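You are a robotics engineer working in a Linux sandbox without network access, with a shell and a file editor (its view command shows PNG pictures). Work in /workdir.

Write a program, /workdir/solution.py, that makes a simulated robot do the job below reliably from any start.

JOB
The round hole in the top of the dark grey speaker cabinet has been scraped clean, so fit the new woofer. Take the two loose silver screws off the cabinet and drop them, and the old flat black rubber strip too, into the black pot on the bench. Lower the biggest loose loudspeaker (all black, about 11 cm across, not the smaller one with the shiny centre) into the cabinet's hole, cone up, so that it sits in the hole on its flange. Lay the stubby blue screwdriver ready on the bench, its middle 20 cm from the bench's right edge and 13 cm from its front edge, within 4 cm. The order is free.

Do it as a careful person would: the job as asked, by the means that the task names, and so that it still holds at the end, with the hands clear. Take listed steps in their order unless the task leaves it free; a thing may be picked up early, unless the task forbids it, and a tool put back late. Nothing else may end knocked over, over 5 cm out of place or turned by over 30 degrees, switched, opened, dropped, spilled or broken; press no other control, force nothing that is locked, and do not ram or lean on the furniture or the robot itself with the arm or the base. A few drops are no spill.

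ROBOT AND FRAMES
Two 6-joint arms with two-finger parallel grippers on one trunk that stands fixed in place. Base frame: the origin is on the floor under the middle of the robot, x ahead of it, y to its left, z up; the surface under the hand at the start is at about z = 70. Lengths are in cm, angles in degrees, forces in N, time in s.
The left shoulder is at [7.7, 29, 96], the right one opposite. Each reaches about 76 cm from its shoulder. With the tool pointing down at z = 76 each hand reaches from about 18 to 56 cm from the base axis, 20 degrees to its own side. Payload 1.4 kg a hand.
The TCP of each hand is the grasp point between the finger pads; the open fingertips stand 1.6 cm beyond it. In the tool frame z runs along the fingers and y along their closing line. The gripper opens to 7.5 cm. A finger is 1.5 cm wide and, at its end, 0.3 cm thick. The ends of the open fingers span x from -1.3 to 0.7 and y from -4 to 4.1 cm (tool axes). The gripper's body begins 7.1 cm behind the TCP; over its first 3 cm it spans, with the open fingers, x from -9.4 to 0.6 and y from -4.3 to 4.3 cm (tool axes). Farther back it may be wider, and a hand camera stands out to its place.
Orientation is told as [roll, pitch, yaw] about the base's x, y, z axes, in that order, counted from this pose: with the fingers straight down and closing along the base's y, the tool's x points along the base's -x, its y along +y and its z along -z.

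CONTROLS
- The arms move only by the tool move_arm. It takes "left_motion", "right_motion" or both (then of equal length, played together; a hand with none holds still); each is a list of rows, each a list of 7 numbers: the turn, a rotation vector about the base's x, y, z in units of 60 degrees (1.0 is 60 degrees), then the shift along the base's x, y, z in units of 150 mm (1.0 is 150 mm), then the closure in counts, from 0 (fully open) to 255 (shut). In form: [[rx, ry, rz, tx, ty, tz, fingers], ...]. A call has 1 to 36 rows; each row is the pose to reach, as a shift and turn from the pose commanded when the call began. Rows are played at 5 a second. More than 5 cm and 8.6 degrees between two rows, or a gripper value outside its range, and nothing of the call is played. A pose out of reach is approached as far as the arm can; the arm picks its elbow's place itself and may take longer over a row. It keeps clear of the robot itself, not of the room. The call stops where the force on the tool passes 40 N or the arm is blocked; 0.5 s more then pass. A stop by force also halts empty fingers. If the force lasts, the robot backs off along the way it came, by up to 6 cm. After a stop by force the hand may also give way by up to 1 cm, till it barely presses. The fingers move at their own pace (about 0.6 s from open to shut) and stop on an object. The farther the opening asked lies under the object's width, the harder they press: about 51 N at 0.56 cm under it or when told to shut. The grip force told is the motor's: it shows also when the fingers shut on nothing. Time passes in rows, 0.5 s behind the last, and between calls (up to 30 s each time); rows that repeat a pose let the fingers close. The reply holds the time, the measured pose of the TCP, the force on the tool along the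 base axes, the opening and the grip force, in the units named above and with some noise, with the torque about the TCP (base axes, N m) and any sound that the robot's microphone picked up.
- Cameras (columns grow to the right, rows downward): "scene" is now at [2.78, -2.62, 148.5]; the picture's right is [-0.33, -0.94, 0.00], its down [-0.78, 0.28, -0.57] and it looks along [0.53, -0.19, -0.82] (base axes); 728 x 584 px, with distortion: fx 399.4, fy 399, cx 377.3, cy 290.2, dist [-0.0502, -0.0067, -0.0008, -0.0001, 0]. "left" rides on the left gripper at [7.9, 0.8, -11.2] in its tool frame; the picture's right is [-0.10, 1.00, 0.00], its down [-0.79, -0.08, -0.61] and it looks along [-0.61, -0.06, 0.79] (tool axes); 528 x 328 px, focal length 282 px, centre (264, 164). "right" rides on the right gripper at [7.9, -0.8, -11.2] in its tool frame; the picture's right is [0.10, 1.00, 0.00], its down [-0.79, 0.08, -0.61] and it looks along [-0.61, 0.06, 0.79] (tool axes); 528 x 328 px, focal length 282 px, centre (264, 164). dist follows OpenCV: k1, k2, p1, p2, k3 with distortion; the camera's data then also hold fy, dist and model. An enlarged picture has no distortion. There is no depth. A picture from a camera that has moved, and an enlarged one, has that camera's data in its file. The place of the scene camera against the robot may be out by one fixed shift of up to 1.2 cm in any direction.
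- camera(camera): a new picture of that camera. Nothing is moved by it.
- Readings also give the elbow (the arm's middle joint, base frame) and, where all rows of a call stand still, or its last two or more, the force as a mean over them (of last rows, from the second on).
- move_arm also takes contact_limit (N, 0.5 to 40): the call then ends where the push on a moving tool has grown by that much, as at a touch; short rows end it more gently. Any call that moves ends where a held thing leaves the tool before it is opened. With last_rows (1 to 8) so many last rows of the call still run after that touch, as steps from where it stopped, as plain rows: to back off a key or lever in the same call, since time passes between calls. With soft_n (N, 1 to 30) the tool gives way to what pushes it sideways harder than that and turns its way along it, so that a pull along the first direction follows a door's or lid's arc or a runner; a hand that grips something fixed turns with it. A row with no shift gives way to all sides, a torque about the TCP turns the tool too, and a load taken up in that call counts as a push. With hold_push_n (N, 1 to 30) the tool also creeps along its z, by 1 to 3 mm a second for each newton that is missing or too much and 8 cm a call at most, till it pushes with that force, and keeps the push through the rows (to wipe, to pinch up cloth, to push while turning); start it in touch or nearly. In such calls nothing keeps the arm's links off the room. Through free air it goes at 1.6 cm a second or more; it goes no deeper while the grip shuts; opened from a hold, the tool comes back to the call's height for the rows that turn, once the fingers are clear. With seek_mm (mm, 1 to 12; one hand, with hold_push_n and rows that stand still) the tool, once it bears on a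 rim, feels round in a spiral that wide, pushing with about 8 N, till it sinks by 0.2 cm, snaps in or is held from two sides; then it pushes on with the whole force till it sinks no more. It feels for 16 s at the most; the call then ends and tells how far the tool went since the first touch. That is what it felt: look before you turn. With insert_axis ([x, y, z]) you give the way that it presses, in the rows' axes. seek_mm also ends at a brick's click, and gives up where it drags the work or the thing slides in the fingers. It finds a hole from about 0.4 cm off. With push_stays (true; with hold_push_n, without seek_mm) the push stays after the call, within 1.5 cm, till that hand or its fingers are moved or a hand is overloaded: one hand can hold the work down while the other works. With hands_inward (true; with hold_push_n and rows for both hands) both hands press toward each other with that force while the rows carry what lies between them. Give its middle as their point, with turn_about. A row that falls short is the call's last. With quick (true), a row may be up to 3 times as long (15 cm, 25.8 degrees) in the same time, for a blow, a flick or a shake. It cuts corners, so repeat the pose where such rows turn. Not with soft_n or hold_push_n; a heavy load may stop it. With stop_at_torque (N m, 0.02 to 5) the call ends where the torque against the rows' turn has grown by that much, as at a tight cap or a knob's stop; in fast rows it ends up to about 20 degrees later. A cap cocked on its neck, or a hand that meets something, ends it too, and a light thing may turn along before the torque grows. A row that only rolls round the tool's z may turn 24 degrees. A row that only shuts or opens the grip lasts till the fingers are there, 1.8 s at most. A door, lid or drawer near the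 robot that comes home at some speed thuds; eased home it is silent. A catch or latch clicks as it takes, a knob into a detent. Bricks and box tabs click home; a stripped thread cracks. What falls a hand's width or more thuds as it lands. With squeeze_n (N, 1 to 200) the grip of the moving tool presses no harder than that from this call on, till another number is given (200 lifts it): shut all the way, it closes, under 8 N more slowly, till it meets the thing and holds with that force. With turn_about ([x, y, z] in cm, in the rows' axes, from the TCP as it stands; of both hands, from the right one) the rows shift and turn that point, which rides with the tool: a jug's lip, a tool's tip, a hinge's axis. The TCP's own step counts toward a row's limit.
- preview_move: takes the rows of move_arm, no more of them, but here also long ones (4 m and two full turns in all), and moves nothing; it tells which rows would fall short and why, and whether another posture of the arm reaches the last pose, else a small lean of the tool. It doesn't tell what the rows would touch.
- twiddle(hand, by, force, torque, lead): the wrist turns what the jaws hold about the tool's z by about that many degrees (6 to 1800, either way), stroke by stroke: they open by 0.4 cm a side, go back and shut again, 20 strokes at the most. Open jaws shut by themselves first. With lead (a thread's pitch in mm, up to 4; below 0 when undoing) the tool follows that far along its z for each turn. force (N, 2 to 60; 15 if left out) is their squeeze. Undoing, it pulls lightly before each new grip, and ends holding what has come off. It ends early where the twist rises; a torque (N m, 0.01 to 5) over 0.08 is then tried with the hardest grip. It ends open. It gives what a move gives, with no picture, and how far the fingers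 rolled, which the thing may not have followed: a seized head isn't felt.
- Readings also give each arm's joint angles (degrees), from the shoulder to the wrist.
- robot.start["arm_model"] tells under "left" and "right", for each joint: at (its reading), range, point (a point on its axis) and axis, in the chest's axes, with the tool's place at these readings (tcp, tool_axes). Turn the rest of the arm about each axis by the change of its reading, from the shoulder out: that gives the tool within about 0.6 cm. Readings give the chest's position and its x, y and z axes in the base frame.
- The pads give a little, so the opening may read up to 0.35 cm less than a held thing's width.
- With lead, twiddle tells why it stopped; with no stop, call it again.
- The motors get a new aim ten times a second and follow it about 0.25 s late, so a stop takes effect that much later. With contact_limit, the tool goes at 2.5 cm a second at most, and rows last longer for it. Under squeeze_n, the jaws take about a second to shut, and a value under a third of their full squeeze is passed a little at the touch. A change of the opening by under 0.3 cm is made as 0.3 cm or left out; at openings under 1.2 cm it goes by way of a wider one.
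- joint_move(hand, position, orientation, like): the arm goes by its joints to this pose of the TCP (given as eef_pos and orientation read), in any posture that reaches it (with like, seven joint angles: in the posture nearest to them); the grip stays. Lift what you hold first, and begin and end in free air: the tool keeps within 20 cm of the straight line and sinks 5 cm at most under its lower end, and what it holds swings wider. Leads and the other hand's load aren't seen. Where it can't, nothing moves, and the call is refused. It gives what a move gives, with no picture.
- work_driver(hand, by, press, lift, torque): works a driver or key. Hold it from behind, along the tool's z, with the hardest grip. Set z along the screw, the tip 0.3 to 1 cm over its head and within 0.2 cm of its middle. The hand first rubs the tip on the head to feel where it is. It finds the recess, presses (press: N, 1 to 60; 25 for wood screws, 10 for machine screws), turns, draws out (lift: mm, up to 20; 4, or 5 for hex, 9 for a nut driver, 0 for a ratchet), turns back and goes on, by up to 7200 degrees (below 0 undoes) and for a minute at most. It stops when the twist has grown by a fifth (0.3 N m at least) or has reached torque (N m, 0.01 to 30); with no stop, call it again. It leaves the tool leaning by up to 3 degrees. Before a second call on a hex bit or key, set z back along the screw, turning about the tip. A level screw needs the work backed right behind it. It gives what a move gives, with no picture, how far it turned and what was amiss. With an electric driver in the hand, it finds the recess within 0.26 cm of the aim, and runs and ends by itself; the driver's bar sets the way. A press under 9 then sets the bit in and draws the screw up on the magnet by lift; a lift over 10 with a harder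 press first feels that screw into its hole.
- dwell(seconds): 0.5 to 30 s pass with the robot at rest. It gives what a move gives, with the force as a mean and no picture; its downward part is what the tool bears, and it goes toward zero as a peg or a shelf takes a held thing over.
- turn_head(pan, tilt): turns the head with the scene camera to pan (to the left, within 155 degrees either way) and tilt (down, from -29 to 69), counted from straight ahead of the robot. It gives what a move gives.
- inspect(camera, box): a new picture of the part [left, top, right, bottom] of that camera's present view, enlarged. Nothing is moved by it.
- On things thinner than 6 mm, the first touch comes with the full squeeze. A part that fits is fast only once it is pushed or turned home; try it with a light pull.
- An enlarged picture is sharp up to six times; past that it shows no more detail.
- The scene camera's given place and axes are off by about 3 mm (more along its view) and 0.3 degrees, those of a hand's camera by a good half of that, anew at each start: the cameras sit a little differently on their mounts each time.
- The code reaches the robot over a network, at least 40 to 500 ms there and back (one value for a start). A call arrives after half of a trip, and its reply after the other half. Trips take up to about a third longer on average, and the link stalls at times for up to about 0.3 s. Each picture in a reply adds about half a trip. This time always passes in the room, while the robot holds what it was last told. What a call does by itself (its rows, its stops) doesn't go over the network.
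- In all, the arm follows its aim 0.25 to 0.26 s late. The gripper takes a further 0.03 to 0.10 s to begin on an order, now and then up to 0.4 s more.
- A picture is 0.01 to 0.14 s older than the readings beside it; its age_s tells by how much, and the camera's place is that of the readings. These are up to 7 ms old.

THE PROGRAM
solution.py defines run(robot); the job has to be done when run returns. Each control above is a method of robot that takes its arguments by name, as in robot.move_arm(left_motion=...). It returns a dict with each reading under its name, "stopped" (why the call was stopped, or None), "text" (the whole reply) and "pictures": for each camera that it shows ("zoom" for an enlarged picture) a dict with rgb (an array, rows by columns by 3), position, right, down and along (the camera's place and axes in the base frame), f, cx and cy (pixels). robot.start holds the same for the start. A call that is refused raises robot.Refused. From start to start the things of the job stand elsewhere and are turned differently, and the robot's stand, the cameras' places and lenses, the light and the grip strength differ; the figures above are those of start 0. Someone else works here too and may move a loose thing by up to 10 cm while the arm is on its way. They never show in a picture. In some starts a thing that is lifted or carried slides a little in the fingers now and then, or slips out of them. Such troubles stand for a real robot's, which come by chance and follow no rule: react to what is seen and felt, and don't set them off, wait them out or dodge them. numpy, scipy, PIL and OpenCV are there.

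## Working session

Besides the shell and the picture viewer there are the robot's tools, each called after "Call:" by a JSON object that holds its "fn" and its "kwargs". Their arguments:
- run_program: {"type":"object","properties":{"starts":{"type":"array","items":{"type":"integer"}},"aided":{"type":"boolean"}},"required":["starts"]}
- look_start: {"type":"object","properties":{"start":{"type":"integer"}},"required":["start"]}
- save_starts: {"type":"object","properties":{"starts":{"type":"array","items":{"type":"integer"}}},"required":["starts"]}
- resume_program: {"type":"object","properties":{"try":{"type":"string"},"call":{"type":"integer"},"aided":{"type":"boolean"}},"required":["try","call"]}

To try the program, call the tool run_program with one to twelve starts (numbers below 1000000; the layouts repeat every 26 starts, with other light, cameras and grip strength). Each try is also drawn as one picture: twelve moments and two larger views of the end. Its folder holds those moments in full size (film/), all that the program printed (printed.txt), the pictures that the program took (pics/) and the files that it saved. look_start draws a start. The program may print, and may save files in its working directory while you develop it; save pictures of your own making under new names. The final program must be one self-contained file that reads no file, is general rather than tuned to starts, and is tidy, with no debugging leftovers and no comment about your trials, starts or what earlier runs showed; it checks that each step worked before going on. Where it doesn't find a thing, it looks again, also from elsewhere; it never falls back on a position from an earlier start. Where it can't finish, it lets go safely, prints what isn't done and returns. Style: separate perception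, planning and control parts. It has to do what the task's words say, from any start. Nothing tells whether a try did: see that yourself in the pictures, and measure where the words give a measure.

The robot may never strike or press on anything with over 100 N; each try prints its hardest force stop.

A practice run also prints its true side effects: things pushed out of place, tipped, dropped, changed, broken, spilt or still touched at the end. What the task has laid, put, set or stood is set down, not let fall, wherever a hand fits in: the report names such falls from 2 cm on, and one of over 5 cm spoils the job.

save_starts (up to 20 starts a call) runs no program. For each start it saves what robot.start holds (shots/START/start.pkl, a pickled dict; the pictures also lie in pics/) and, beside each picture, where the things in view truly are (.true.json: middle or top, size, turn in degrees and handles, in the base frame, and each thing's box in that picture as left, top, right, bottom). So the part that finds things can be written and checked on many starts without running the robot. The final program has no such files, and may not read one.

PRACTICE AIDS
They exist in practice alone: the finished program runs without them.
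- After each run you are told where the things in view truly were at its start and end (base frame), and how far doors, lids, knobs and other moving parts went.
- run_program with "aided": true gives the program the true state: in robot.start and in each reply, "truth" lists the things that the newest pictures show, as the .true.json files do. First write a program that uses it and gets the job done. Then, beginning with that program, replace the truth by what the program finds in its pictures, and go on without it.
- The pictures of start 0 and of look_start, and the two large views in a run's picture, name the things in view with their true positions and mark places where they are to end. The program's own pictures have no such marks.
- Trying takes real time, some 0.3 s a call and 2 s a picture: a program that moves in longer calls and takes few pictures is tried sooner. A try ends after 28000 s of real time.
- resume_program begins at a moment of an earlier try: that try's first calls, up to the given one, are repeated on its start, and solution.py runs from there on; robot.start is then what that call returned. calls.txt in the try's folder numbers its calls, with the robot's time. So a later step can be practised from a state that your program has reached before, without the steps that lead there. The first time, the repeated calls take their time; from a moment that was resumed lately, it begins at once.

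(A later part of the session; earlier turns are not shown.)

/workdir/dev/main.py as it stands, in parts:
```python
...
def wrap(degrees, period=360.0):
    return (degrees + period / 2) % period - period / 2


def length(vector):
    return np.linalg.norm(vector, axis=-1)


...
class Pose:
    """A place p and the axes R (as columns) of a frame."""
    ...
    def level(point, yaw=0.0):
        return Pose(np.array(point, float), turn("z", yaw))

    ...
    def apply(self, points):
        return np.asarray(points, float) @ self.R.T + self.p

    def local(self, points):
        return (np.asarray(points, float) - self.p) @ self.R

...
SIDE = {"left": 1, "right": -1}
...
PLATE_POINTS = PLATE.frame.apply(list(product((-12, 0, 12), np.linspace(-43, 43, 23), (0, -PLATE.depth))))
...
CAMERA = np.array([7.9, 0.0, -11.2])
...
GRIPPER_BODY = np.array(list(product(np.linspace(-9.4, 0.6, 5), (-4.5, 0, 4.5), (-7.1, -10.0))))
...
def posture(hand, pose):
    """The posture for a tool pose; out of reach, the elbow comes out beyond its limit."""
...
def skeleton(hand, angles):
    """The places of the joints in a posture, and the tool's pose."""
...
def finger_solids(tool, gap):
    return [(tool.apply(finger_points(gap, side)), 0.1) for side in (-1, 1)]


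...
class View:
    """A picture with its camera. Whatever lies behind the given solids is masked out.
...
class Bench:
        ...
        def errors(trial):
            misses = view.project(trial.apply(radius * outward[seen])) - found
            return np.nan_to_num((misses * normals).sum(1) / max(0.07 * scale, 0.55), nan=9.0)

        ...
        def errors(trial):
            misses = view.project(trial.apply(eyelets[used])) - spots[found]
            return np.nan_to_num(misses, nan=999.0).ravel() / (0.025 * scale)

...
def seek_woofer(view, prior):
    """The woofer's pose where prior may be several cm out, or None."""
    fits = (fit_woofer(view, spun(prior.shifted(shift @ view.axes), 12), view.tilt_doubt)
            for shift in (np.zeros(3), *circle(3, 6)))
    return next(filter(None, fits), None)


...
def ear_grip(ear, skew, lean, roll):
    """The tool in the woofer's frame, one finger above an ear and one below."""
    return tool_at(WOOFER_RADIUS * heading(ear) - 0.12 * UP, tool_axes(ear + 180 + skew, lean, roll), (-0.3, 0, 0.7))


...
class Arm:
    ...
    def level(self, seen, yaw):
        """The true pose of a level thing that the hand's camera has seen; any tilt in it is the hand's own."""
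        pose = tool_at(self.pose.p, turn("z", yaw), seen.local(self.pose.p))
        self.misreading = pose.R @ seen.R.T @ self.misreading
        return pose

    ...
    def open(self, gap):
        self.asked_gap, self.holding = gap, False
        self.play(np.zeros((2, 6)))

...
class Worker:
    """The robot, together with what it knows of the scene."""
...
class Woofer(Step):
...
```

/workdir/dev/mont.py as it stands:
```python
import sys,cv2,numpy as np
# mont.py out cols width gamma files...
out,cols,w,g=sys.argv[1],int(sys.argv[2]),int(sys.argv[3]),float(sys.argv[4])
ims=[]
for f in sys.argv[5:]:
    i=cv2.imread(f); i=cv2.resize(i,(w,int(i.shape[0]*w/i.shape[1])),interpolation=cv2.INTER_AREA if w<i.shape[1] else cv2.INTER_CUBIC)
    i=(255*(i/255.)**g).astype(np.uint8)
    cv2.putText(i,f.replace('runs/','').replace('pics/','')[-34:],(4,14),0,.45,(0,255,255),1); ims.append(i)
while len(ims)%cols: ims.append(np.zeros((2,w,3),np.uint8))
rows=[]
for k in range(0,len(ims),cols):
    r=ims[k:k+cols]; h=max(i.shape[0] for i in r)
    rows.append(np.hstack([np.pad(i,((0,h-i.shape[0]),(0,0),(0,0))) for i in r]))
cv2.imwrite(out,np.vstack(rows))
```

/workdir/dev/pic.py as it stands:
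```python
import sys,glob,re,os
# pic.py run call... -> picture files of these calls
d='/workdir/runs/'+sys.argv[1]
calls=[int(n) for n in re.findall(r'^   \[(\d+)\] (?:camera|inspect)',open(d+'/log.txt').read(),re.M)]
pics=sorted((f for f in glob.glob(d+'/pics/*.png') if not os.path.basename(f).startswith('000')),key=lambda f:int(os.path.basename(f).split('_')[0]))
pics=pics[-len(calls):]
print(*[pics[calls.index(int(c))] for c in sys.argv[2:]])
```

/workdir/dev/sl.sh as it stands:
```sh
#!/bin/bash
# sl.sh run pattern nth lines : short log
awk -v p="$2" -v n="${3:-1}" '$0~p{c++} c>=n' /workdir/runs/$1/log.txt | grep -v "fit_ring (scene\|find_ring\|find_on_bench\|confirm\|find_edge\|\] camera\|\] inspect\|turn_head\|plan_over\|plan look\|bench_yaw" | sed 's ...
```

Call:
{"fn": "run_program", "kwargs": {"starts": [236,262,191,199,179,182,183,186,188,189], "aided": true}}

```text
start 236: the program ran to its end; ended at 809 s after 302 calls; force stops 0; side effects: none; picture: runs/049_start236/film.png
truly, at the start (base frame, cm): black rubber strip middle [31.9, -1.7, 70.1], turned 88.0 degrees; black pot top [52.3, -16.1, 70.4], turned 13.0 degrees; old screw middle [45.5, -41.0, 87.6], turned -135.0 degrees; new four-inch woofer middle [27.7, -22.8, 72.4], turned 159.0 degrees; stubby screwdriver middle [19.1, -38.5, 71.6], turned -93.0 degrees; repair bench top top [68.1, -11.8, 70.0], turned -135.0 degrees; subwoofer cabinet middle [44.8, -48.1, 80.8], turned -99.0 degrees; pink repair ticket middle [39.0, -37.3, 70.1], its own corners [[42.3, -35.6, 70.0], [36.4, -34.6, 70.0], [35.7, -39.1, 70.0], [41.6, -40.0, 70.0]], 100% lying open; red speaker wire middle [54.0, -39.2, 72.3]; black speaker wire middle [54.2, -38.9, 72.4]; black flat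 screwdriver middle [39.4, -64.3, 72.9], turned -128.0 degrees; low black pot middle [52.3, -16.1, 74.3], turned 13.0 degrees
truly, at the end (base frame, cm): black rubber strip middle [52.6, -16.1, 70.9], turned 14.0 degrees; new four-inch woofer middle [42.4, -47.5, 84.8], turned -161.0 degrees; stubby screwdriver middle [23.6, -26.8, 71.6], turned -113.0 degrees; repair bench top top [68.1, -11.8, 70.0], turned -135.0 degrees; subwoofer cabinet middle [44.8, -48.1, 80.8], turned -99.0 degrees; black flat screwdriver middle [39.4, -64.3, 72.9], turned -128.0 degrees; pink repair ticket middle [39.0, -37.3, 70.1], its own corners [[42.3, -35.6, 70.0], [36.4, -34.6, 70.0], [35.7, -39.1, 70.0], [41.6, -40.0, 70.0]], 100% lying open
truly, parts that move: radio volume knob turns from 0 (shut) to 270 (open) degrees: 0 at the start, 0 to 0 on the way, 0 at the end; right bench drawer slides from 0 (shut) to 280 (open) mm: 0 at the start, 0 to 0 on the way, 0 at the end; radio tuning knob turns from 0 (shut) to 270 (open) degrees: 0 at the start, 0 to 0 on the way, 0 at the end; iron socket switch turns from -12 (shut) to 12 (open) degrees: -12 at the start, -12 to -12 on the way, -12 at the end
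woofer: the fingers shut to 0.0 cm

start 262: the program ran to its end; ended at 990 s after 421 calls; force stops 0; side effects: new woofer is still touched; picture: runs/049_start262/film.png
truly, at the start (base frame, cm): black rubber strip middle [31.9, -1.7, 70.1], turned 88.0 degrees; black pot top [52.3, -16.1, 70.4], turned 13.0 degrees; old screw middle [50.1, -42.8, 87.6], turned -135.0 degrees; old screw middle [45.5, -41.0, 87.6], turned -135.0 degrees; new four-inch woofer middle [27.7, -22.8, 72.4], turned 159.0 degrees; stubby screwdriver middle [19.1, -38.5, 71.6], turned -93.0 degrees; repair bench top top [68.1, -11.8, 70.0], turned -135.0 degrees; subwoofer cabinet middle [44.8, -48.1, 80.8], turned -99.0 degrees; pink repair ticket middle [39.0, -37.3, 70.1], its own corners [[42.3, -35.6, 70.0], [36.4, -34.6, 70.0], [35.7, -39.1, 70.0], [41.6, -40.0, 70.0]], 100% lying open; black flat screwdriver middle [39.4, -64.3, 72.9], turned -128.0 degrees; red speaker wire middle [54.0, -39.2, 72.3]; black speaker wire middle [54.2, -38.9, 72.4]; low black pot middle [52.3, -16.1, 74.3], turned 13.0 degrees; terminal tag middle [62.3, -24.5, 75.1], turned -85.0 degrees
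truly, at the end (base frame, cm): black rubber strip middle [52.7, -15.9, 71.3], turned 16.0 degrees; new four-inch woofer middle [41.5, -47.9, 90.0], turned 136.0 degrees; stubby screwdriver middle [18.7, -39.2, 71.6], turned -89.0 degrees; repair bench top top [68.1, -11.8, 70.0], turned -135.0 degrees; subwoofer cabinet middle [44.8, -48.1, 80.8], turned -99.0 degrees; pink repair ticket middle [39.0, -37.3, 70.1], its own corners [[42.3, -35.6, 70.0], [36.4, -34.6, 70.0], [35.7, -39.1, 70.0], [41.6, -40.0, 70.0]], 100% lying open; red speaker wire middle [54.0, -39.2, 72.3]; black speaker wire middle [54.3, -38.9, 72.4]; short cream wire middle [64.3, -28.9, 75.1], turned -135.0 degrees; terminal tag middle [62.3, -24.5, 75.1], turned -85.0 degrees; low black pot middle [52.3, -16.0, 74.3], turned 13.0 degrees; three-inch woofer middle [66.7, -25.1, 76.7], turned -123.0 degrees; white cable middle [72.8, -41.9, 73.8]; square speaker box middle [67.7, -24.9, 72.6], turned -135.0 degrees; amplifier board middle [67.4, -18.3, 76.6], turned -135.0 degrees; soldering iron middle [54.3, -74.7, 73.6], turned 96.0 degrees
truly, parts that move: radio volume knob turns from 0 (shut) to 270 (open) degrees: 0 at the start, 0 to 0 on the way, 0 at the end; right bench drawer slides from 0 (shut) to 280 (open) mm: 0 at the start, 0 to 0 on the way, 0 at the end; iron heat dial turns from 0 (shut) to 240 (open) degrees: 140 at the start, 140 to 140 on the way, 140 at the end; iron socket switch turns from -12 (shut) to 12 (open) degrees: -12 at the start, -12 to -12 on the way, -12 at the end
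screw: the fingers shut to 0.0 cm
screw: the fingers shut to 0.0 cm
screw: the fingers shut to 0.0 cm
screw: the fingers shut to 0.0 cm
screw: the fingers shut to 0.0 cm
screw: the fingers shut to 0.0 cm
woofer: the fingers shut to 0.0 cm
woofer: the fingers shut to 0.0 cm
woofer: the fingers shut to 0.0 cm
woofer: the fingers shut to 0.0 cm
woofer: the fingers shut to 0.0 cm
screwdriver: can't find the screwdriver
screw: the fingers shut to 0.0 cm
screw: can't find the screw
CUT

start 191: the program ran to its end; ended at 621 s after 251 calls; force stops 0; side effects: none; picture: runs/049_start191/film.png
truly, at the start (base frame, cm): black rubber strip middle [37.2, 11.3, 70.1], turned -154.0 degrees; new four-inch woofer middle [37.1, -3.2, 72.4], turned -176.0 degrees; round woofer hole top [63.8, -8.7, 82.3], turned -54.0 degrees; stubby screwdriver middle [39.7, -17.4, 71.6], turned 99.0 degrees; repair bench top top [56.5, 34.8, 70.0], turned -90.0 degrees; low black pot middle [46.6, 21.3, 74.3], turned -173.0 degrees; iron socket switch middle [22.2, -10.0, 61.1], turned to -12.0 degrees (shut -12.0, open 12.0); pink repair ticket middle [54.0, -3.8, 70.1], its own corners [[55.1, -0.2, 70.0], [50.3, -3.8, 70.0], [52.9, -7.4, 70.0], [57.7, -3.9, 70.0]], 100% lying open; subwoofer cabinet middle [65.7, -7.3, 80.8], turned -54.0 degrees; right bench drawer middle [37.5, 18.0, 59.7], slid to 0.0 (shut 0.0, open 28.0)
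truly, at the end (base frame, cm): black rubber strip middle [47.0, 21.4, 71.0], turned -14.0 degrees; old screw middle [48.7, 21.0, 70.6], turned 170.0 degrees; new four-inch woofer middle [63.7, -8.4, 84.8], turned -115.0 degrees; stubby screwdriver middle [35.0, -6.5, 71.6], turned 83.0 degrees; repair bench top top [56.5, 34.8, 70.0], turned -90.0 degrees
truly, parts that move: iron socket switch turns from -12 (shut) to 12 (open) degrees: -12 at the start, -12 to -12 on the way, -12 at the end; right bench drawer slides from 0 (shut) to 280 (open) mm: 0 at the start, 0 to 0 on the way, 0 at the end; radio volume knob turns from 0 (shut) to 270 (open) degrees: 0 at the start, 0 to 0 on the way, 0 at the end; radio tuning knob turns from 0 (shut) to 270 (open) degrees: 0 at the start, 0 to 0 on the way, 0 at the end; radio tone knob turns from 0 (shut) to 270 (open) degrees: 0 at the start, 0 to 0 on the way, 0 at the end
woofer: the fingers shut to 0.0 cm
woofer: it slipped out of the fingers
woofer: the left arm was stopped: stopped in row 2 (left hand): the held thing left the tool; the commanded pose is now the measured one

start 199: the program ran to its end; ended at 349 s after 160 calls; force stops 0; side effects: none; picture: runs/049_start199/film.png
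truly, at the start (base frame, cm): black rubber strip middle [38.3, 22.8, 70.1], turned -24.0 degrees; black pot top [45.9, 11.5, 70.4], turned 87.0 degrees; new four-inch woofer middle [32.4, 8.4, 72.4], turned -173.0 degrees; round woofer hole top [68.8, -3.7, 82.3], turned -54.0 degrees; stubby screwdriver middle [46.0, -12.2, 71.6], turned 76.0 degrees; repair bench top top [61.5, 39.8, 70.0], turned -90.0 degrees; low black pot middle [45.9, 11.5, 74.3], turned 87.0 degrees; iron socket switch middle [27.2, -5.0, 61.1], turned to -12.0 degrees (shut -12.0, open 12.0); right bench drawer middle [42.5, 23.0, 59.7], slid to 0.0 (shut 0.0, open 28.0); pink repair ticket middle [59.0, 1.2, 70.1], its own corners [[60.1, 4.8, 70.0], [55.3, 1.2, 70.0], [57.9, -2.4, 70.0], [62.7, 1.1, 70.0]], 100% lying open
truly, at the end (base frame, cm): black rubber strip middle [47.6, 11.0, 73.0], turned -24.0 degrees; black pot top [46.0, 11.3, 70.4], turned 88.0 degrees; old screw middle [48.2, 10.4, 70.6], turned 132.0 degrees; old screw middle [48.7, 9.2, 70.6], turned 170.0 degrees; new four-inch woofer middle [68.3, -3.8, 84.8], turned -130.0 degrees; stubby screwdriver middle [39.8, -3.1, 71.6], turned 120.0 degrees; repair bench top top [61.5, 39.8, 70.0], turned -90.0 degrees
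truly, parts that move: iron socket switch turns from -12 (shut) to 12 (open) degrees: -12 at the start, -12 to -12 on the way, -12 at the end; right bench drawer slides from 0 (shut) to 280 (open) mm: 0 at the start, 0 to 0 on the way, 0 at the end; radio volume knob turns from 0 (shut) to 270 (open) degrees: 0 at the start, 0 to 0 on the way, 0 at the end; radio tuning knob turns from 0 (shut) to 270 (open) degrees: 0 at the start, 0 to 0 on the way, 0 at the end; radio tone knob turns from 0 (shut) to 270 (open) degrees: 0 at the start, 0 to 0 on the way, 0 at the end

start 179: the program ran to its end; ended at 426 s after 192 calls; force stops 0; side effects: none; picture: runs/049_start179/film.png
truly, at the start (base frame, cm): black rubber strip middle [27.0, 7.0, 70.1], turned 60.0 degrees; new four-inch woofer middle [41.3, -2.9, 72.4], turned 145.0 degrees; round woofer hole top [63.8, -8.7, 82.3], turned -54.0 degrees; stubby screwdriver middle [42.7, -18.4, 71.6], turned 133.0 degrees; repair bench top top [56.5, 34.8, 70.0], turned -90.0 degrees; low black pot middle [48.9, 14.0, 74.3], turned -116.0 degrees; pink repair ticket middle [54.0, -3.8, 70.1], its own corners [[55.1, -0.2, 70.0], [50.3, -3.8, 70.0], [52.9, -7.4, 70.0], [57.7, -3.9, 70.0]], 100% lying open; subwoofer cabinet middle [65.7, -7.3, 80.8], turned -54.0 degrees; right bench drawer middle [37.5, 18.0, 59.7], slid to 0.0 (shut 0.0, open 28.0)
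truly, at the end (base frame, cm): black rubber strip middle [49.3, 14.0, 70.5], turned -19.0 degrees; old screw middle [52.4, 14.4, 70.6], turned 171.0 degrees; new four-inch woofer middle [63.5, -8.6, 84.8], turned 122.0 degrees; stubby screwdriver middle [34.3, -6.6, 71.6], turned 120.0 degrees; repair bench top top [56.5, 34.8, 70.0], turned -90.0 degrees
truly, parts that move: right bench drawer slides from 0 (shut) to 280 (open) mm: 0 at the start, 0 to 0 on the way, 0 at the end; radio volume knob turns from 0 (shut) to 270 (open) degrees: 0 at the start, 0 to 0 on the way, 0 at the end; iron socket switch turns from -12 (shut) to 12 (open) degrees: -12 at the start, -12 to -12 on the way, -12 at the end; radio tuning knob turns from 0 (shut) to 270 (open) degrees: 0 at the start, 0 to 0 on the way, 0 at the end; radio tone knob turns from 0 (shut) to 270 (open) degrees: 0 at the start, 0 to 0 on the way, 0 at the end

start 182: the program ran to its end; ended at 431 s after 186 calls; force stops 0; side effects: none; picture: runs/049_start182/film.png
truly, at the start (base frame, cm): black rubber strip middle [35.0, 5.2, 70.1], turned -161.0 degrees; new four-inch woofer middle [30.4, -7.2, 72.4], turned 78.0 degrees; round woofer hole top [63.8, -8.7, 82.3], turned -54.0 degrees; stubby screwdriver middle [41.0, -18.2, 71.6], turned -98.0 degrees; repair bench top top [56.5, 34.8, 70.0], turned -90.0 degrees; low black pot middle [50.0, 16.3, 74.3], turned 85.0 degrees; iron socket switch middle [22.2, -10.0, 61.1], turned to -12.0 degrees (shut -12.0, open 12.0); pink repair ticket middle [54.0, -3.8, 70.1], its own corners [[55.1, -0.2, 70.0], [50.3, -3.8, 70.0], [52.9, -7.4, 70.0], [57.7, -3.9, 70.0]], 100% lying open; right bench drawer middle [37.5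, 18.0, 59.7], slid to 0.0 (shut 0.0, open 28.0); subwoofer cabinet middle [65.7, -7.3, 80.8], turned -54.0 degrees
truly, at the end (base frame, cm): black rubber strip middle [50.3, 14.7, 70.5], turned -169.0 degrees; new four-inch woofer middle [63.5, -8.4, 84.8], turned 141.0 degrees; stubby screwdriver middle [33.8, -7.8, 71.6], turned -101.0 degrees; repair bench top top [56.5, 34.8, 70.0], turned -90.0 degrees
truly, parts that move: iron socket switch turns from -12 (shut) to 12 (open) degrees: -12 at the start, -12 to -12 on the way, -12 at the end; right bench drawer slides from 0 (shut) to 280 (open) mm: 0 at the start, 0 to 0 on the way, 0 at the end; radio volume knob turns from 0 (shut) to 270 (open) degrees: 0 at the start, 0 to 0 on the way, 0 at the end; radio tuning knob turns from 0 (shut) to 270 (open) degrees: 0 at the start, 0 to 0 on the way, 0 at the end; radio tone knob turns from 0 (shut) to 270 (open) degrees: 0 at the start, 0 to 0 on the way, 0 at the end

start 183: the program ran to its end; ended at 568 s after 277 calls; force stops 0; side effects: none; picture: runs/049_start183/film.png
truly, at the start (base frame, cm): black rubber strip middle [33.1, 24.3, 70.1], turned -108.0 degrees; black pot top [42.9, 26.1, 70.4], turned -29.0 degrees; new four-inch woofer middle [22.8, -3.0, 72.4], turned 20.0 degrees; round woofer hole top [58.8, -8.7, 82.3], turned -54.0 degrees; stubby screwdriver middle [35.6, -20.9, 71.6], turned -45.0 degrees; repair bench top top [51.5, 34.8, 70.0], turned -90.0 degrees; low black pot middle [42.9, 26.1, 74.3], turned -29.0 degrees; pink repair ticket middle [49.0, -3.8, 70.1], its own corners [[50.1, -0.2, 70.0], [45.3, -3.7, 70.0], [47.9, -7.4, 70.0], [52.7, -3.9, 70.0]], 100% lying open; amplifier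 board middle [55.6, 29.7, 76.6], turned -90.0 degrees; three-inch woofer middle [59.9, 24.4, 76.7], turned -78.0 degrees; subwoofer cabinet middle [60.7, -7.3, 80.8], turned -54.0 degrees; radio volume knob middle [54.1, 41.0, 80.6], turned to 0.0 degrees (shut 0.0, open 270.0); black speaker wire middle [60.9, 5.8, 72.4]; radio tuning knob middle [54.1, 43.3, 80.6], turned to 0.0 degrees (shut 0.0, open 270.0); red speaker wire middle [60.9, 5.4, 72.3]; square speaker box middle [60.5, 25.3, 72.6], turned -90.0 degrees
truly, at the end (base frame, cm): black rubber strip middle [43.3, 26.0, 70.8], turned -5.0 degrees; old screw middle [46.6, 27.4, 70.6], turned 42.0 degrees; new four-inch woofer middle [58.4, -8.5, 84.8], turned 67.0 degrees; stubby screwdriver middle [29.0, -7.5, 71.6], turned -64.0 degrees; repair bench top top [51.5, 34.8, 70.0], turned -90.0 degrees
truly, parts that move: radio volume knob turns from 0 (shut) to 270 (open) degrees: 0 at the start, 0 to 0 on the way, 0 at the end; radio tuning knob turns from 0 (shut) to 270 (open) degrees: 0 at the start, 0 to 0 on the way, 0 at the end; radio tone knob turns from 0 (shut) to 270 (open) degrees: 0 at the start, 0 to 0 on the way, 0 at the end
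woofer: the fingers shut to 0.0 cm
woofer: the fingers shut to 0.0 cm

start 186: the program ran to its end; ended at 523 s after 213 calls; force stops 0; side effects: none; picture: runs/049_start186/film.png
truly, at the start (base frame, cm): black rubber strip middle [28.3, 14.1, 70.1], turned 75.0 degrees; black pot top [47.5, 15.9, 70.4], turned 123.0 degrees; new four-inch woofer middle [41.4, -0.1, 72.4], turned 154.0 degrees; stubby screwdriver middle [45.9, -14.3, 71.6], turned -91.0 degrees; repair bench top top [61.5, 39.8, 70.0], turned -90.0 degrees; low black pot middle [47.5, 15.9, 74.3], turned 123.0 degrees; iron socket switch middle [27.2, -5.0, 61.1], turned to -12.0 degrees (shut -12.0, open 12.0); pink repair ticket middle [59.0, 1.2, 70.1], its own corners [[60.1, 4.8, 70.0], [55.3, 1.3, 70.0], [57.9, -2.4, 70.0], [62.7, 1.1, 70.0]], 100% lying open; right bench drawer middle [42.5, 23.0, 59.7], slid to 0.0 (shut 0.0, open 28.0)
truly, at the end (base frame, cm): black rubber strip middle [47.7, 15.4, 70.7], turned -5.0 degrees; black pot top [47.5, 15.9, 70.4], turned 123.0 degrees; old screw middle [48.6, 17.1, 70.6], turned 67.0 degrees; new four-inch woofer middle [68.4, -3.6, 84.8], turned 50.0 degrees; stubby screwdriver middle [38.9, -3.4, 71.6], turned -73.0 degrees; repair bench top top [61.5, 39.8, 70.0], turned -90.0 degrees
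truly, parts that move: iron socket switch turns from -12 (shut) to 12 (open) degrees: -12 at the start, -12 to -12 on the way, -12 at the end; right bench drawer slides from 0 (shut) to 280 (open) mm: 0 at the start, 0 to 0 on the way, 0 at the end; radio volume knob turns from 0 (shut) to 270 (open) degrees: 0 at the start, 0 to 0 on the way, 0 at the end; radio tuning knob turns from 0 (shut) to 270 (open) degrees: 0 at the start, 0 to 0 on the way, 0 at the end; radio tone knob turns from 0 (shut) to 270 (open) degrees: 0 at the start, 0 to 0 on the way, 0 at the end
woofer: the left arm was stopped: stopped in row 2 (left hand): the held thing left the tool; the commanded pose is now the measured one
screwdriver: it slipped out of the fingers

start 188: the program ran to its end; ended at 393 s after 170 calls; force stops 0; side effects: none; picture: runs/049_start188/film.png
truly, at the start (base frame, cm): black rubber strip middle [28.2, 12.8, 70.1], turned -51.0 degrees; new four-inch woofer middle [38.5, 9.6, 72.4], turned 93.0 degrees; round woofer hole top [68.8, 1.3, 82.3], turned -54.0 degrees; stubby screwdriver middle [48.9, -8.8, 71.6], turned -50.0 degrees; repair bench top top [61.5, 44.8, 70.0], turned -90.0 degrees; low black pot middle [47.7, 26.8, 74.3], turned 158.0 degrees; iron socket switch middle [27.2, 0.0, 61.1], turned to -12.0 degrees (shut -12.0, open 12.0); pink repair ticket middle [59.0, 6.2, 70.1], its own corners [[60.1, 9.8, 70.0], [55.3, 6.3, 70.0], [57.9, 2.6, 70.0], [62.7, 6.1, 70.0]], 100% lying open
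truly, at the end (base frame, cm): black rubber strip middle [47.9, 27.6, 71.0], turned -21.0 degrees; new four-inch woofer middle [68.6, 1.7, 84.8], turned 92.0 degrees; stubby screwdriver middle [40.0, 2.7, 71.6], turned -36.0 degrees; repair bench top top [61.5, 44.8, 70.0], turned -90.0 degrees
truly, parts that move: iron socket switch turns from -12 (shut) to 12 (open) degrees: -12 at the start, -12 to -12 on the way, -12 at the end; right bench drawer slides from 0 (shut) to 280 (open) mm: 0 at the start, 0 to 0 on the way, 0 at the end; radio volume knob turns from 0 (shut) to 270 (open) degrees: 0 at the start, 0 to 0 on the way, 0 at the end; radio tuning knob turns from 0 (shut) to 270 (open) degrees: 0 at the start, 0 to 0 on the way, 0 at the end
strip: the fingers shut to 0.0 cm

start 189: the program ran to its end; ended at 552 s after 249 calls; force stops 0; side effects: none; picture: runs/049_start189/film.png
truly, at the start (base frame, cm): black rubber strip middle [22.7, 11.7, 70.1], turned -10.0 degrees; black pot top [37.7, 17.5, 70.4], turned 36.0 degrees; new four-inch woofer middle [28.0, -6.1, 72.4], turned -91.0 degrees; round woofer hole top [58.8, -8.7, 82.3], turned -54.0 degrees; stubby screwdriver middle [38.5, -18.1, 71.6], turned -27.0 degrees; repair bench top top [51.5, 34.8, 70.0], turned -90.0 degrees; low black pot middle [37.7, 17.5, 74.3], turned 36.0 degrees; pink repair ticket middle [49.0, -3.8, 70.1], its own corners [[50.1, -0.2, 70.0], [45.3, -3.8, 70.0], [47.9, -7.4, 70.0], [52.7, -3.9, 70.0]], 100% lying open; subwoofer cabinet middle [60.7, -7.3, 80.8], turned -54.0 degrees; terminal tag middle [56.4, 21.8, 75.1], turned -40.0 degrees; amplifier board middle [55.6, 29.7, 76.6], turned -90.0 degrees; three-inch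 woofer middle [59.9, 24.4, 76.7], turned -78.0 degrees
truly, at the end (base frame, cm): black rubber strip middle [38.3, 16.8, 70.5], turned -104.0 degrees; black pot top [37.6, 17.3, 70.4], turned 36.0 degrees; old screw middle [40.6, 18.9, 71.1], turned 102.0 degrees; new four-inch woofer middle [58.4, -8.6, 84.8], turned -31.0 degrees; round woofer hole top [58.8, -8.7, 82.3], turned -54.0 degrees; stubby screwdriver middle [30.5, -7.0, 71.6], turned 50.0 degrees; repair bench top top [51.5, 34.8, 70.0], turned -90.0 degrees
truly, parts that move: radio volume knob turns from 0 (shut) to 270 (open) degrees: 0 at the start, 0 to 0 on the way, 0 at the end; radio tuning knob turns from 0 (shut) to 270 (open) degrees: 0 at the start, 0 to 0 on the way, 0 at the end; radio mode slider slides from 0 (shut) to 12 (open) mm: 0 at the start, 0 to 0 on the way, 0 at the end; right bench drawer slides from 0 (shut) to 280 (open) mm: 0 at the start, 0 to 0 on the way, 0 at the end; radio tone knob turns from 0 (shut) to 270 (open) degrees: 0 at the start, 0 to 0 on the way, 0 at the end
strip: the fingers shut to 0.0 cm
strip: the left arm was stopped: stopped in row 1 (left hand): the held thing left the tool; the commanded pose is now the measured one
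```

```bash
cd /workdir && cat > dev/wgap.py <<'E'
import glob,re,sys
for d in sorted(sum((glob.glob('/workdir/runs/'+a) for a in sys.argv[1:]),[])):
    try: L=open(d+'/log.txt').read()
    except: continue
    print(d[-3:],end=': ')
    for seg in L.split('## Worker.Woofer.take')[1:]:
        p=re.search(r'plan reach it \(\S+ \((\w).* t(\d+).0> (\S+) (\S+)',seg); a,*b=seg.split('## Worker.Woofer.done')
        t=re.search(r'TRUE new four-inch woofer \[(.*?), (.*?), (.*?)\] (\S+).0',b[0]) if b else None
        print(p and f'{p[1]}{180-int(p[2])}/{p[3]}/{p[4]}',','.join(f'{g}' for n,g in re.findall(r'\[(\d+)\].*gap (\S+) .*squeeze_n',a)),'@'+''.join(re.findall(r'\[(\d+)\].*squeeze_n',a)[:1]),t.groups() if t and float(t[3])<80 else '',end=' | ')
    print()
E
python3 dev/wgap.py "049*" | tr -d "'"; bash dev/sl.sh 049_start183 "Woofer.take" 1 40 130 | grep -v "##\|fit_woofer (scene"
```

```text
179: l55/30/90 0.2 @113  | 
182: l55/30/-90 0.44 @112  | 
183: l70/0/-90 0.0 @134  | l70/0/-90 0.0 @169  | l75/-10/-90 0.19 @205  | 
186: l50/20/90 0.0 @120 (42.3, -1.3, 72.4, 140.0) | l50/20/90 0.55,0.2 @139  | 
188: l75/-30/-90 0.22 @123  | 
189: l50/20/-90 0.31 @182  | 
191: l55/30/-90 0.0 @115 (40.2, -2.2, 72.4, -167.0) | r55/10/90 0.11,0.17 @134 (38.1, -6.9, 72.4, -159.0) | l60/10/-90  @ (38.1, -7.0, 72.4, -159.0) | l60/10/-90 1.04,1.04,0.31 @174  | 
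199: l75/40/-90 0.18 @113  | 
236: r50/60/-90 0.0 @105 (26.8, -25.0, 72.4, 156.0) | r50/60/-90 0.16 @119  | 
262: r50/60/-90 0.0 @192 (26.6, -25.0, 72.4, 146.0) | r50/60/-90 0.0 @207 (25.8, -26.3, 72.4, 140.0) | r45/40/90 0.0 @223 (25.4, -27.1, 72.4, 124.0) | r50/-10/-90 0.0 @238 (24.6, -30.1, 72.4, 116.0) | r50/-10/-90 0.0 @252 (23.6, -32.3, 72.4, 113.0) | r55/0/-90 0.12,0.12,0.19 @403  | 
 plan reach it (7.23 (left <[-0.3 6.31 0.12] y180 t110.0> 0 -90 [0. 0. 1.]))
 [125] r 22r [7.51 -29.74 9.32] -> [34.53 -34.58 97.21] az-50/7 F [2.2, 1.3, -0.5] gap 7.51 
 [126] r 22r [-19.74 -17.31 6.63] -> [14.67 -52.03 104.05] az-68/22 F [3.4, -3.0, 3.6] gap 7.51 
 [127] l 2r [0. 0. 0.] -> [15.28 52.05 104.6] az68/23 F [1.4, -0.2, -0.7] gap 7.45 
 [128] l 29r [6.57 -44.05 -17.93] -> [21.99 7.94 86.97] az-115/39 F [-0.6, 0.3, 1.9] gap 7.45 
 fit_woofer (left <[22.09 -3.22 74.8] y-25 t0.0> 3.00) -> <[21.41 -1.2 75.47] y-11 t13.9>
 [130] l 2r [0. 0. 0.] -> [21.91 7.81 86.9] az-124/53 F [2.0, -0.8, 0.5] gap 2.94 
 [131] l 14r [0.37 -2.63 -7.82] -> [22.38 5.08 78.99] az-115/70 F [-0.2, -0.9, 3.5] gap 2.94 
 [132] l 9r [-1.45 -2.55 -1.05] -> [20.99 2.57 78.14] az-115/70 F [0.8, 1.3, 2.8] gap 2.94 
 [133] l 2r [0. 0. 0.] -> [20.88 2.62 78.11] az-115/70 F [0.5, 0.8, 1.3] gap 1.54 
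 [134] l 5r [-0.58 -1.22 1.69] -> [20.87 2.61 78.11] az-115/70 F [0.2, 1.1, 1.1] gap 0.0 squeeze_n left hand out of reach, approac
 !! Woofer.take the fingers shut to 0.0 cm
 [135] l 2r [0. 0. 0.] -> [20.87 2.61 78.11] az-115/70 F [-0.4, 0.4, 1.0] gap 1.0 
 [136] l 10r [2.12 3.3 4.9] -> [22.55 5.95 82.48] az-115/70 F [0.0, 0.4, -1.9] gap 1.0 
 [137] l 32r [-7.63 46.03 21.66] -> [15.37 52.03 104.3] az68/22 F [0.9, 1.3, 0.9] gap 1.0 
 [155] r 2r [0. 0. 0.] -> [14.59 -51.98 104.03] az-68/22 F [1.1, -1.1, 1.0] gap 7.51 
 [156] r 22r [20.24 17.28 -7.09] -> [34.71 -34.69 97.05] az-47/7 F [-4.4, -0.3, -3.1] gap 7.51 
 [157] r 22r [-7.94 29.85 -9.23] -> [26.91 -5.09 87.87] az-78/16 F [-2.2, -4.8, -1.1] gap 7.51 
 fit_woofer (right <[22.09 -3.42 74.8] y0 t0.0> 3.00) -> <[22.08 -3.18 74.98] y-25 t1.2>
 plan reach it (7.25 (left <[-0.3 6.31 0.12] y180 t110.0> 0 -90 [0. 0. 1.]))
 [160] r 22r [7.41 -29.69 9.44] -> [34.54 -34.44 96.98] az-54/7 F [2.3, 0.7, 0.1] gap 7.51 
 [161] r 22r [-19.74 -17.23 6.78] -> [14.7 -51.86 103.91] az-69/22 F [2.1, -1.0, 0.3] gap 7.51 
 [162] l 2r [0. 0. 0.] -> [15.26 52. 104.37] az68/22 F [0.1, 0.0, -1.7] gap 7.51 
 [163] l 28r [6.5 -43.96 -17.76] -> [21.99 8.24 86.76] az-115/40 F [1.6, -0.4, 0.8] gap 7.51 
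 fit_woofer (left <[22.08 -3.18 74.8] y-25 t0.0> 3.00) -> None
 fit_woofer (left <[23.27 -1.19 72.9] y-25 t0.0> 3.00) -> None
 fit_woofer (left <[24.91 -2.25 75.18] y-25 t0.0> 3.00) -> None
 fit_woofer (left <[23.72 -4.25 77.08] y-25 t0.0> 3.00) -> None
 fit_woofer (left <[20.89 -5.18 76.7] y-25 t0.0> 3.00) -> None
```

```bash
cd /workdir && grep "fit_woofer (left" runs/049_start183/log.txt | grep -v None | cut -c40-; python3 dev/mont.py /tmp/m.png 3 500 0.7 $(python3 dev/pic.py 049_start183 129 164) $(python3 dev/pic.py 049_start183 $(grep -B3 "fit_woofer (left" runs/049_start183/log.txt | grep -o "\[[0-9]*\] inspect left" | tail -1 | tr -dc 0-9))
```

```text
] y-25 t0.0> 3.00) -> <[21.41 -1.2  75.47] y-11 t13.9>
] y-25 t0.0> 3.00) -> <[21.94 -1.64 74.57] y-16 t9.4>
] y-25 t0.0> 3.00) -> <[22.16 -1.83 73.97] y-23 t6.1>
```

View /tmp/m.png

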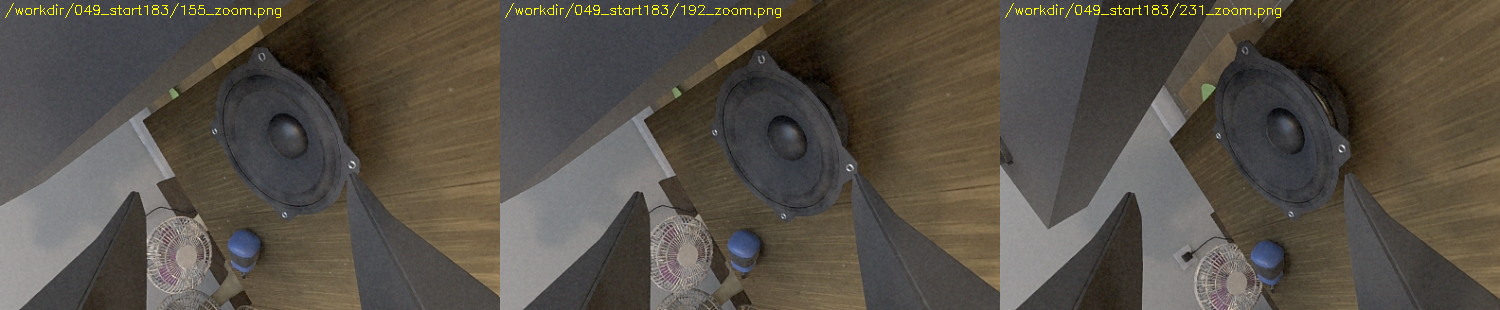

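```bash
cd /workdir && cat > dev/t_hw.py <<'E'
import os,sys,json,re,glob,subprocess; os.environ['OMP_NUM_THREADS']='1'; sys.path.insert(0,'/workdir/dev')
import main
from main import *
np.set_printoptions(precision=2,suppress=True)
def cases(pats):
  for d in sorted(sum((glob.glob('/workdir/runs/'+a) for a in pats),[])):
    L=open(d+'/log.txt').read()
    for n,h,p,y in re.findall(r'\[(\d+)\] inspect (left|right)\n(?: +TRUE.*\n)* +fit_woofer \(\w+ <\[(.*?)\] y(\S+)',L):
        f=subprocess.check_output(['python3','/workdir/dev/pic.py',d.split('/')[-1],n],text=True).strip()
        yield d[-3:]+':'+n,h,f,Pose.level(np.array(p.split(),float),float(y))
def load(h,f):
    P=json.load(open(f[:-4]+'.json')); P['rgb']=cv2.imread(f)[...,::-1]; s=SIDE[h]
    A=np.array([[-.1*s,1,0],[-.79,-.08*s,-.61],[-.61,-.06*s,.79]]); u,_,vt=np.linalg.svd(np.array([P[k] for k in('right','down','along')]).T@A); R=u@vt
    T=Pose(np.array(P['position'])-R@(7.9,.8*s,-11.2),R)
    return View(h,P,finger_solids(T,7.5)+[(T.apply(GRIPPER_BODY),.2),(PLATE_POINTS,.5)],(3.,1.5)),T
if __name__=='__main__':
  fp=main.fit_pose; rec={}
  def fit(prior,errors,doubts,guess):
    r=fp(prior,errors,doubts,guess); rec[id(r)]=(r,errors(r)); return r
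  main.fit_pose=fit
  for name,h,f,prior in cases(sys.argv[1:]):
    v,T=load(h,f); w=seek_woofer(v,prior)
    if not w: print(name,None); continue
    e=rec[id(w)][1]; l=T.local(w.p)-CAMERA
    print(f'{name} n{len(e)//2} e{abs(e).max():.1f} t{w.tilt:.0f} y{wrap(w.yaw-prior.yaw):.0f} s{np.degrees(np.arctan2(-l[0],l[2])):.0f}/{l[1]*-np.sign(T.R[2,1]):.1f}',end=' | ')
E
python3 dev/t_hw.py "046*" "049*"
```

```text
170:124 n4 e0.4 t4 y-2 s25/-2.4 | 171:109 n4 e0.2 t3 y0 s23/-0.6 | 172:104 n4 e0.2 t4 y4 s26/-2.2 | 173:107 n4 e0.9 t4 y1 s23/-1.2 | 174:108 n3 e0.1 t3 y0 s25/-2.7 | 175:128 n4 e0.9 t3 y1 s28/-1.7 | 176:104 n4 e0.5 t1 y-2 s24/0.8 | 177:101 n4 e0.3 t2 y-0 s26/-2.0 | 184:129 n4 e0.3 t4 y-0 s26/1.6 | 184:148 n4 e0.1 t4 y-0 s25/2.0 | 184:166 n3 e0.1 t3 y-2 s25/-1.1 | 210:118 n4 e0.2 t4 y-1 s23/1.0 | 210:139 n4 e0.5 t4 y-2 s25/0.0 | 179:105 n3 e0.0 t1 y-1 s26/0.2 | 182:107 n4 e0.9 t4 y-1 s27/-1.8 | 183:129 n3 e0.1 t14 y14 s24/0.7 | 183:164 n3 e0.1 t10 y9 s24/0.7 | 183:200 n4 e0.1 t6 y2 s24/1.6 | 186:112 n4 e0.0 t0 y-1 s25/-1.1 | 186:132 n4 e0.3 t0 y-1 s27/-0.4 | 188:117 n3 e0.1 t6 y-1 s26/-1.2 | 189:175 n3 e0.1 t2 y-1 s27/0.7 | 191:104 n4 e0.7 t4 y3 s26/-0.2 | 191:127 n4 e0.3 t3 y5 s26/-0.2 | 191:152 n3 e0.1 t4 y2 s27/-0.7 | 191:168 n3 e0.1 t4 y3 s27/-0.5 | 199:107 n4 e0.1 t4 y1 s26/0.2 | 236:98 n4 e0.2 t2 y-3 s22/0.2 | 236:114 n4 e0.2 t2 y-3 s22/0.2 | 262:187 n4 e0.4 t2 y-3 s24/0.9 | 262:201 n4 e1.0 t2 y-3 s23/0.8 | 262:217 n4 e0.2 t2 y-3 s27/1.2 | 262:233 n3 e0.1 t2 y-3 s23/1.4 | 262:247 n4 e0.2 t2 y-3 s23/1.0 | 262:398 n3 e0.1 t2 y-3 s23/0.9 | 
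```

```bash
cd /workdir && cat > dev/t_depth.py <<'E'
import sys; sys.path.insert(0,'/workdir/dev')
from t_hw import *
from multiprocessing import Pool
def f(c):
    name,h,f,prior=c; n=name.split(':')[1]; L=open(os.path.dirname(os.path.dirname(f))+'/log.txt').read()
    a,b=L.split(f'[{n}] inspect'); p=re.findall(r'plan reach it \(\S+ \(\w+ <\[(.*?)\] y(\S+) t(\d+).0> (\S+) (\S+)',a)[-1]
    lean,skew,roll=180-int(p[2]),int(p[3]),int(p[4]); pos=np.array(p[0].split(),float)
    grip=min((ear_grip(e,skew,lean,roll) for e in range(0,360,90)),key=lambda g:length(g.p-pos))
    g=re.findall(r'gap (\S+) .*squeeze_n',b.split('## Worker.Woofer.done')[0])
    v,T=load(h,f); w=seek_woofer(v,prior)
    if not w or not g: return None
    M=prior.R@w.R.T; G=prior@grip; Gr=Pose(G.p,M.T@G.R)
    lever=lambda P:P.p-skeleton(h,posture(h,P))[0][2]
    e=(M-np.eye(3))@(lever(Gr)-lever(T))@G.R; e[1]*=np.sign(G.R[2,1])
    return e[2],f'{e[2]:.1f}(x{e[0]:.1f},u{e[1]:.1f}) {name[:3]}{h[0]}{lean}/{skew*roll//90} {",".join(g)}'
if __name__=='__main__':
    print(' | '.join(s for _,s in sorted(filter(None,Pool().map(f,list(cases(sys.argv[1:])))))))
E
time python3 dev/t_depth.py "036*" "040*" "042*" "046*" "047*" "049*"
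```

```text
-0.8(x0.2,u0.2) 132l80/30 0.12 | -0.8(x0.2,u0.2) 184l80/30 0.12 | -0.8(x0.3,u0.2) 184l75/20 0.12 | -0.7(x0.2,u0.2) 132l80/30 0.12 | -0.7(x0.1,u0.2) 210l75/30 0.12 | -0.7(x1.1,u0.7) 183l70/0 0.0 | -0.5(x-0.7,u0.0) 191r55/10 0.11,0.17 | -0.5(x1.4,u1.2) 183l70/0 0.0 | -0.3(x-0.9,u-0.1) 135l70/10 0.19 | -0.3(x0.9,u-0.2) 131l60/10 0.18 | -0.3(x0.9,u-0.2) 183l75/10 0.19 | -0.3(x0.2,u0.1) 179l55/30 0.2 | -0.2(x-0.3,u0.1) 154l50/0 0.12 | -0.2(x-0.1,u0.0) 176l60/0 0.18 | -0.1(x-0.6,u-0.0) 144l70/-20 0.17 | -0.1(x-0.8,u0.1) 198l50/50 0.16 | -0.1(x0.9,u0.2) 152l70/0 0.18 | -0.1(x0.4,u0.1) 143l65/10 0.19 | -0.1(x-0.2,u0.0) 142r70/-20 0.21 | -0.1(x-0.3,u0.1) 236r50/-60 0.0 | -0.1(x-0.2,u0.1) 236r50/-60 0.16 | -0.1(x-0.6,u-0.1) 170l70/-30 0.16 | -0.1(x0.2,u-0.0) 153l55/20 0.26 | -0.1(x-0.3,u0.1) 262r55/0 0.12,0.12,0.19 | -0.1(x-0.7,u-0.1) 140l70/-20 0.2 | -0.1(x-0.0,u0.0) 150l65/10 0.17 | -0.1(x0.1,u0.0) 134l55/10 0.31 | -0.1(x-0.3,u0.1) 262r50/-60 0.0 | -0.1(x-0.8,u-0.1) 146r60/20 0.17 | -0.0(x0.2,u0.0) 186l50/20 0.55,0.2 | -0.0(x0.4,u0.1) 262r45/40 0.0 | -0.0(x-0.1,u0.0) 185r60/50 0.2 | -0.0(x-0.3,u0.1) 262r50/10 0.0 | -0.0(x-0.4,u0.1) 262r50/10 0.0 | -0.0(x-0.3,u0.1) 262r50/-60 0.0 | 0.0(x-0.6,u0.3) 200r70/-50 0.18 | 0.0(x-0.9,u-0.1) 172r55/20 0.0 | 0.1(x-0.2,u-0.1) 138l70/0 0.2 | 0.1(x-0.4,u0.0) 137l60/-10 0.18 | 0.1(x-1.1,u-0.5) 188l75/30 0.22 | 0.1(x0.2,u-0.0) 186l50/20 0.0 | 0.1(x0.7,u0.1) 199l75/-40 0.18 | 0.1(x-0.3,u-0.1) 189l50/-20 0.31 | 0.2(x0.4,u-0.0) 171l60/20 0.2 | 0.2(x0.7,u-0.2) 173l70/-30 0.23 | 0.2(x0.4,u-0.0) 145l60/20 0.28 | 0.2(x-0.5,u-0.2) 136l70/-10 0.19 | 0.2(x1.0,u-0.0) 210r65/10 0.2 | 0.2(x0.4,u0.1) 133l70/-10 0.19 | 0.2(x0.7,u-0.2) 147l75/-30 0.21 | 0.3(x-0.1,u-0.1) 149l50/-10 0.22 | 0.3(x-0.2,u-0.0) 155l50/0 0.28 | 0.3(x0.8,u0.0) 132r65/20 0.2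 | 0.3(x0.8,u0.0) 132r65/20 0.2 | 0.3(x0.3,u-0.0) 190l60/-50 0.64,0.16 | 0.4(x-0.2,u-0.1) 151l70/10 0.23 | 0.4(x-0.1,u-0.1) 177l65/10 0.19 | 0.4(x-0.3,u-0.2) 175l65/-30 0.19 | 0.5(x0.3,u-0.1) 141l70/-20 0.26 | 0.5(x0.3,u-0.2) 184r50/0 0.29 | 0.5(x0.1,u-0.1) 190l45/-50 0.0 | 0.6(x-0.2,u-0.1) 130l60/-20 0.2 | 0.6(x0.7,u-0.1) 191l55/-30 0.0 | 0.6(x0.7,u-0.0) 191l60/-10 1.04,1.04,0.31 | 0.6(x0.6,u-0.2) 139l60/-20 1.18,0.42 | 0.7(x-0.2,u-0.2) 182l55/-30 0.44 | 0.7(x0.2,u-0.1) 148l70/0 0.19 | 0.7(x0.2,u-0.1) 174l70/0 0.22 | 1.2(x-0.0,u-0.2) 131l70/20 0.09
real	0m22.006s
user	0m30.902s
sys	0m1.388s
```

```bash
cd /workdir && bash dev/sl.sh 049_start262 "Screws.take" 1 150 125 | grep "plan reach\|fit_ring (r\|sight_\|squeeze\|TRUE old\|screws_on.*(S" | head -34; python3 dev/mont.py /tmp/m.png 3 528 0.7 runs/049_start{262,236}/pics/000_right.png runs/046_start210/pics/000_right.png; for s in 049_start262 049_start236 046_start210; do cat runs/$s/pics/000_right.json | cut -c1-220; echo; done
```

```text
 plan reach it (7.15 (right az-49/44))
 fit_ring (right <[41.94 -47.99 87.3] y-9 t0.0> 5.50) -> <[42.5 -46.87 87.25] y-9 t1.8>
 plan reach it (7.15 (right az-48/44))
 fit_ring (right <[42.3 -47.28 87.42] y-9 t0.0> 5.50) -> <[42.2 -47.07 87.] y-9 t1.4>
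 sight_screw (right [49.45 -42.22 88.5] 1.50) -> [49.61 -42.06 88.6]
 [21] r 5r [0. 0. 0.] -> [49.14 -41.55 88.81] az-48/44 F [-0.7, 1.0, 1.9] gap 0.0 squeeze_n
 screws_on_cabinet (scene <[41.76 -48.09 87.34] y-9 t0.0> SHINING_SCREW) -> (S[6.59 6.1 1.3] S[1.82 7.12 1.3])
 plan reach it (7.20 (right az-41/44))
 fit_ring (right <[41.76 -48.09 87.34] y-9 t0.0> 5.50) -> <[42.45 -46.89 87.34] y-9 t2.1>
 plan reach it (7.21 (right az-48/44))
 fit_ring (right <[42.21 -47.35 87.5] y-9 t0.0> 5.50) -> <[42.16 -47.06 87.04] y-9 t1.3>
 sight_screw (right [49.59 -42.07 88.52] 1.50) -> [49.59 -42.07 88.6]
 [42] r 5r [0. 0. 0.] -> [49.15 -41.57 89.27] az-48/44 F [0.6, 0.3, 2.5] gap 0.0 squeeze_n
 screws_on_cabinet (scene <[41.76 -48.09 87.34] y-9 t0.0> SHINING_SCREW) -> (S[6.59 6.1 1.3] S[1.82 7.12 1.3])
 plan reach it (7.32 (right az-41/41))
 fit_ring (right <[41.76 -48.09 87.34] y-9 t0.0> 5.50) -> <[42.44 -46.9 87.29] y-9 t2.0>
 plan reach it (7.32 (right az-48/44))
 fit_ring (right <[42.19 -47.34 87.45] y-9 t0.0> 5.50) -> <[42.35 -47.32 86.85] y-9 t1.0>
 sight_screw (right [49.79 -42.32 88.22] 1.50) -> [49.82 -42.3 88.43]
 [63] r 5r [0. 0. 0.] -> [49.38 -41.85 89.05] az-48/44 F [0.0, 0.3, 1.1] gap 0.0 squeeze_n
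 TRUE old screw [50.5, -43.6, 87.1] -140.0 80
 screws_on_cabinet (scene <[41.76 -48.09 87.34] y-9 t0.0> SHINING_SCREW) -> (S[1.83 7.12 1.3])
 plan reach it (8.28 (right az-72/56))
 fit_ring (right <[41.76 -48.09 87.34] y-9 t0.0> 5.50) -> <[42.51 -46.74 86.93] y-9 t2.0>
 plan reach it (8.51 (right az-71/62))
 fit_ring (right <[42.19 -47.12 87.16] y-9 t0.0> 5.50) -> <[42.88 -48.74 85.97] y-9 t1.0>
 sight_screw (right [45.11 -40.37 88.46] 1.50) -> [45.37 -40.26 87.97]
 [80] r 5r [0. 0. 0.] -> [45.09 -40.01 88.14] az-71/62 F [-2.9, 0.4, 1.5] gap 0.54 squeeze_n
 plan reach the pot (1.85 az16/30)
 TRUE old screw [49.1, -17.6, 85.4] -53.0 33
 fit_ring (right <[52.03 -16.81 78.5] y0 t0.0> 5.10) -> <[51.91 -15.85 79.04] y0 t4.0>
 TRUE old screw [52.0, -16.3, 81.6] -53.0 33
 fit_ring (right <[52.02 -16.41 78.96] y0 t0.0> 5.10) -> <[51.89 -16.4 79.02] y0 t0.8>
 TRUE old screw [55.9, -15.1, 71.1] -72.0 180
{"position": [21.2, -39.3, 112.6], "right": [-0.1056, 0.9944, -0.0061], "down": [0.7871, 0.0873, 0.6106], "along": [0.6077, 0.0597, -0.792], "f": 281.8, "cx": 264.0, "cy": 164.0, "age_s": 0.037}

{"position": [17.44, -34.88, 112.54], "right": [-0.1045, 0.9945, -0.0057], "down": [0.7879, 0.0863, 0.6098], "along": [0.6069, 0.0592, -0.7926], "f": 281.8, "cx": 264.0, "cy": 164.0, "age_s": 0.038}

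{"position": [16.58, -31.68, 112.53], "right": [-0.1069, 0.9943, -0.0038], "down": [0.7877, 0.0871, 0.6098], "along": [0.6066, 0.0622, -0.7925], "f": 281.8, "cx": 264.0, "cy": 164.0, "age_s": 0.094}
```

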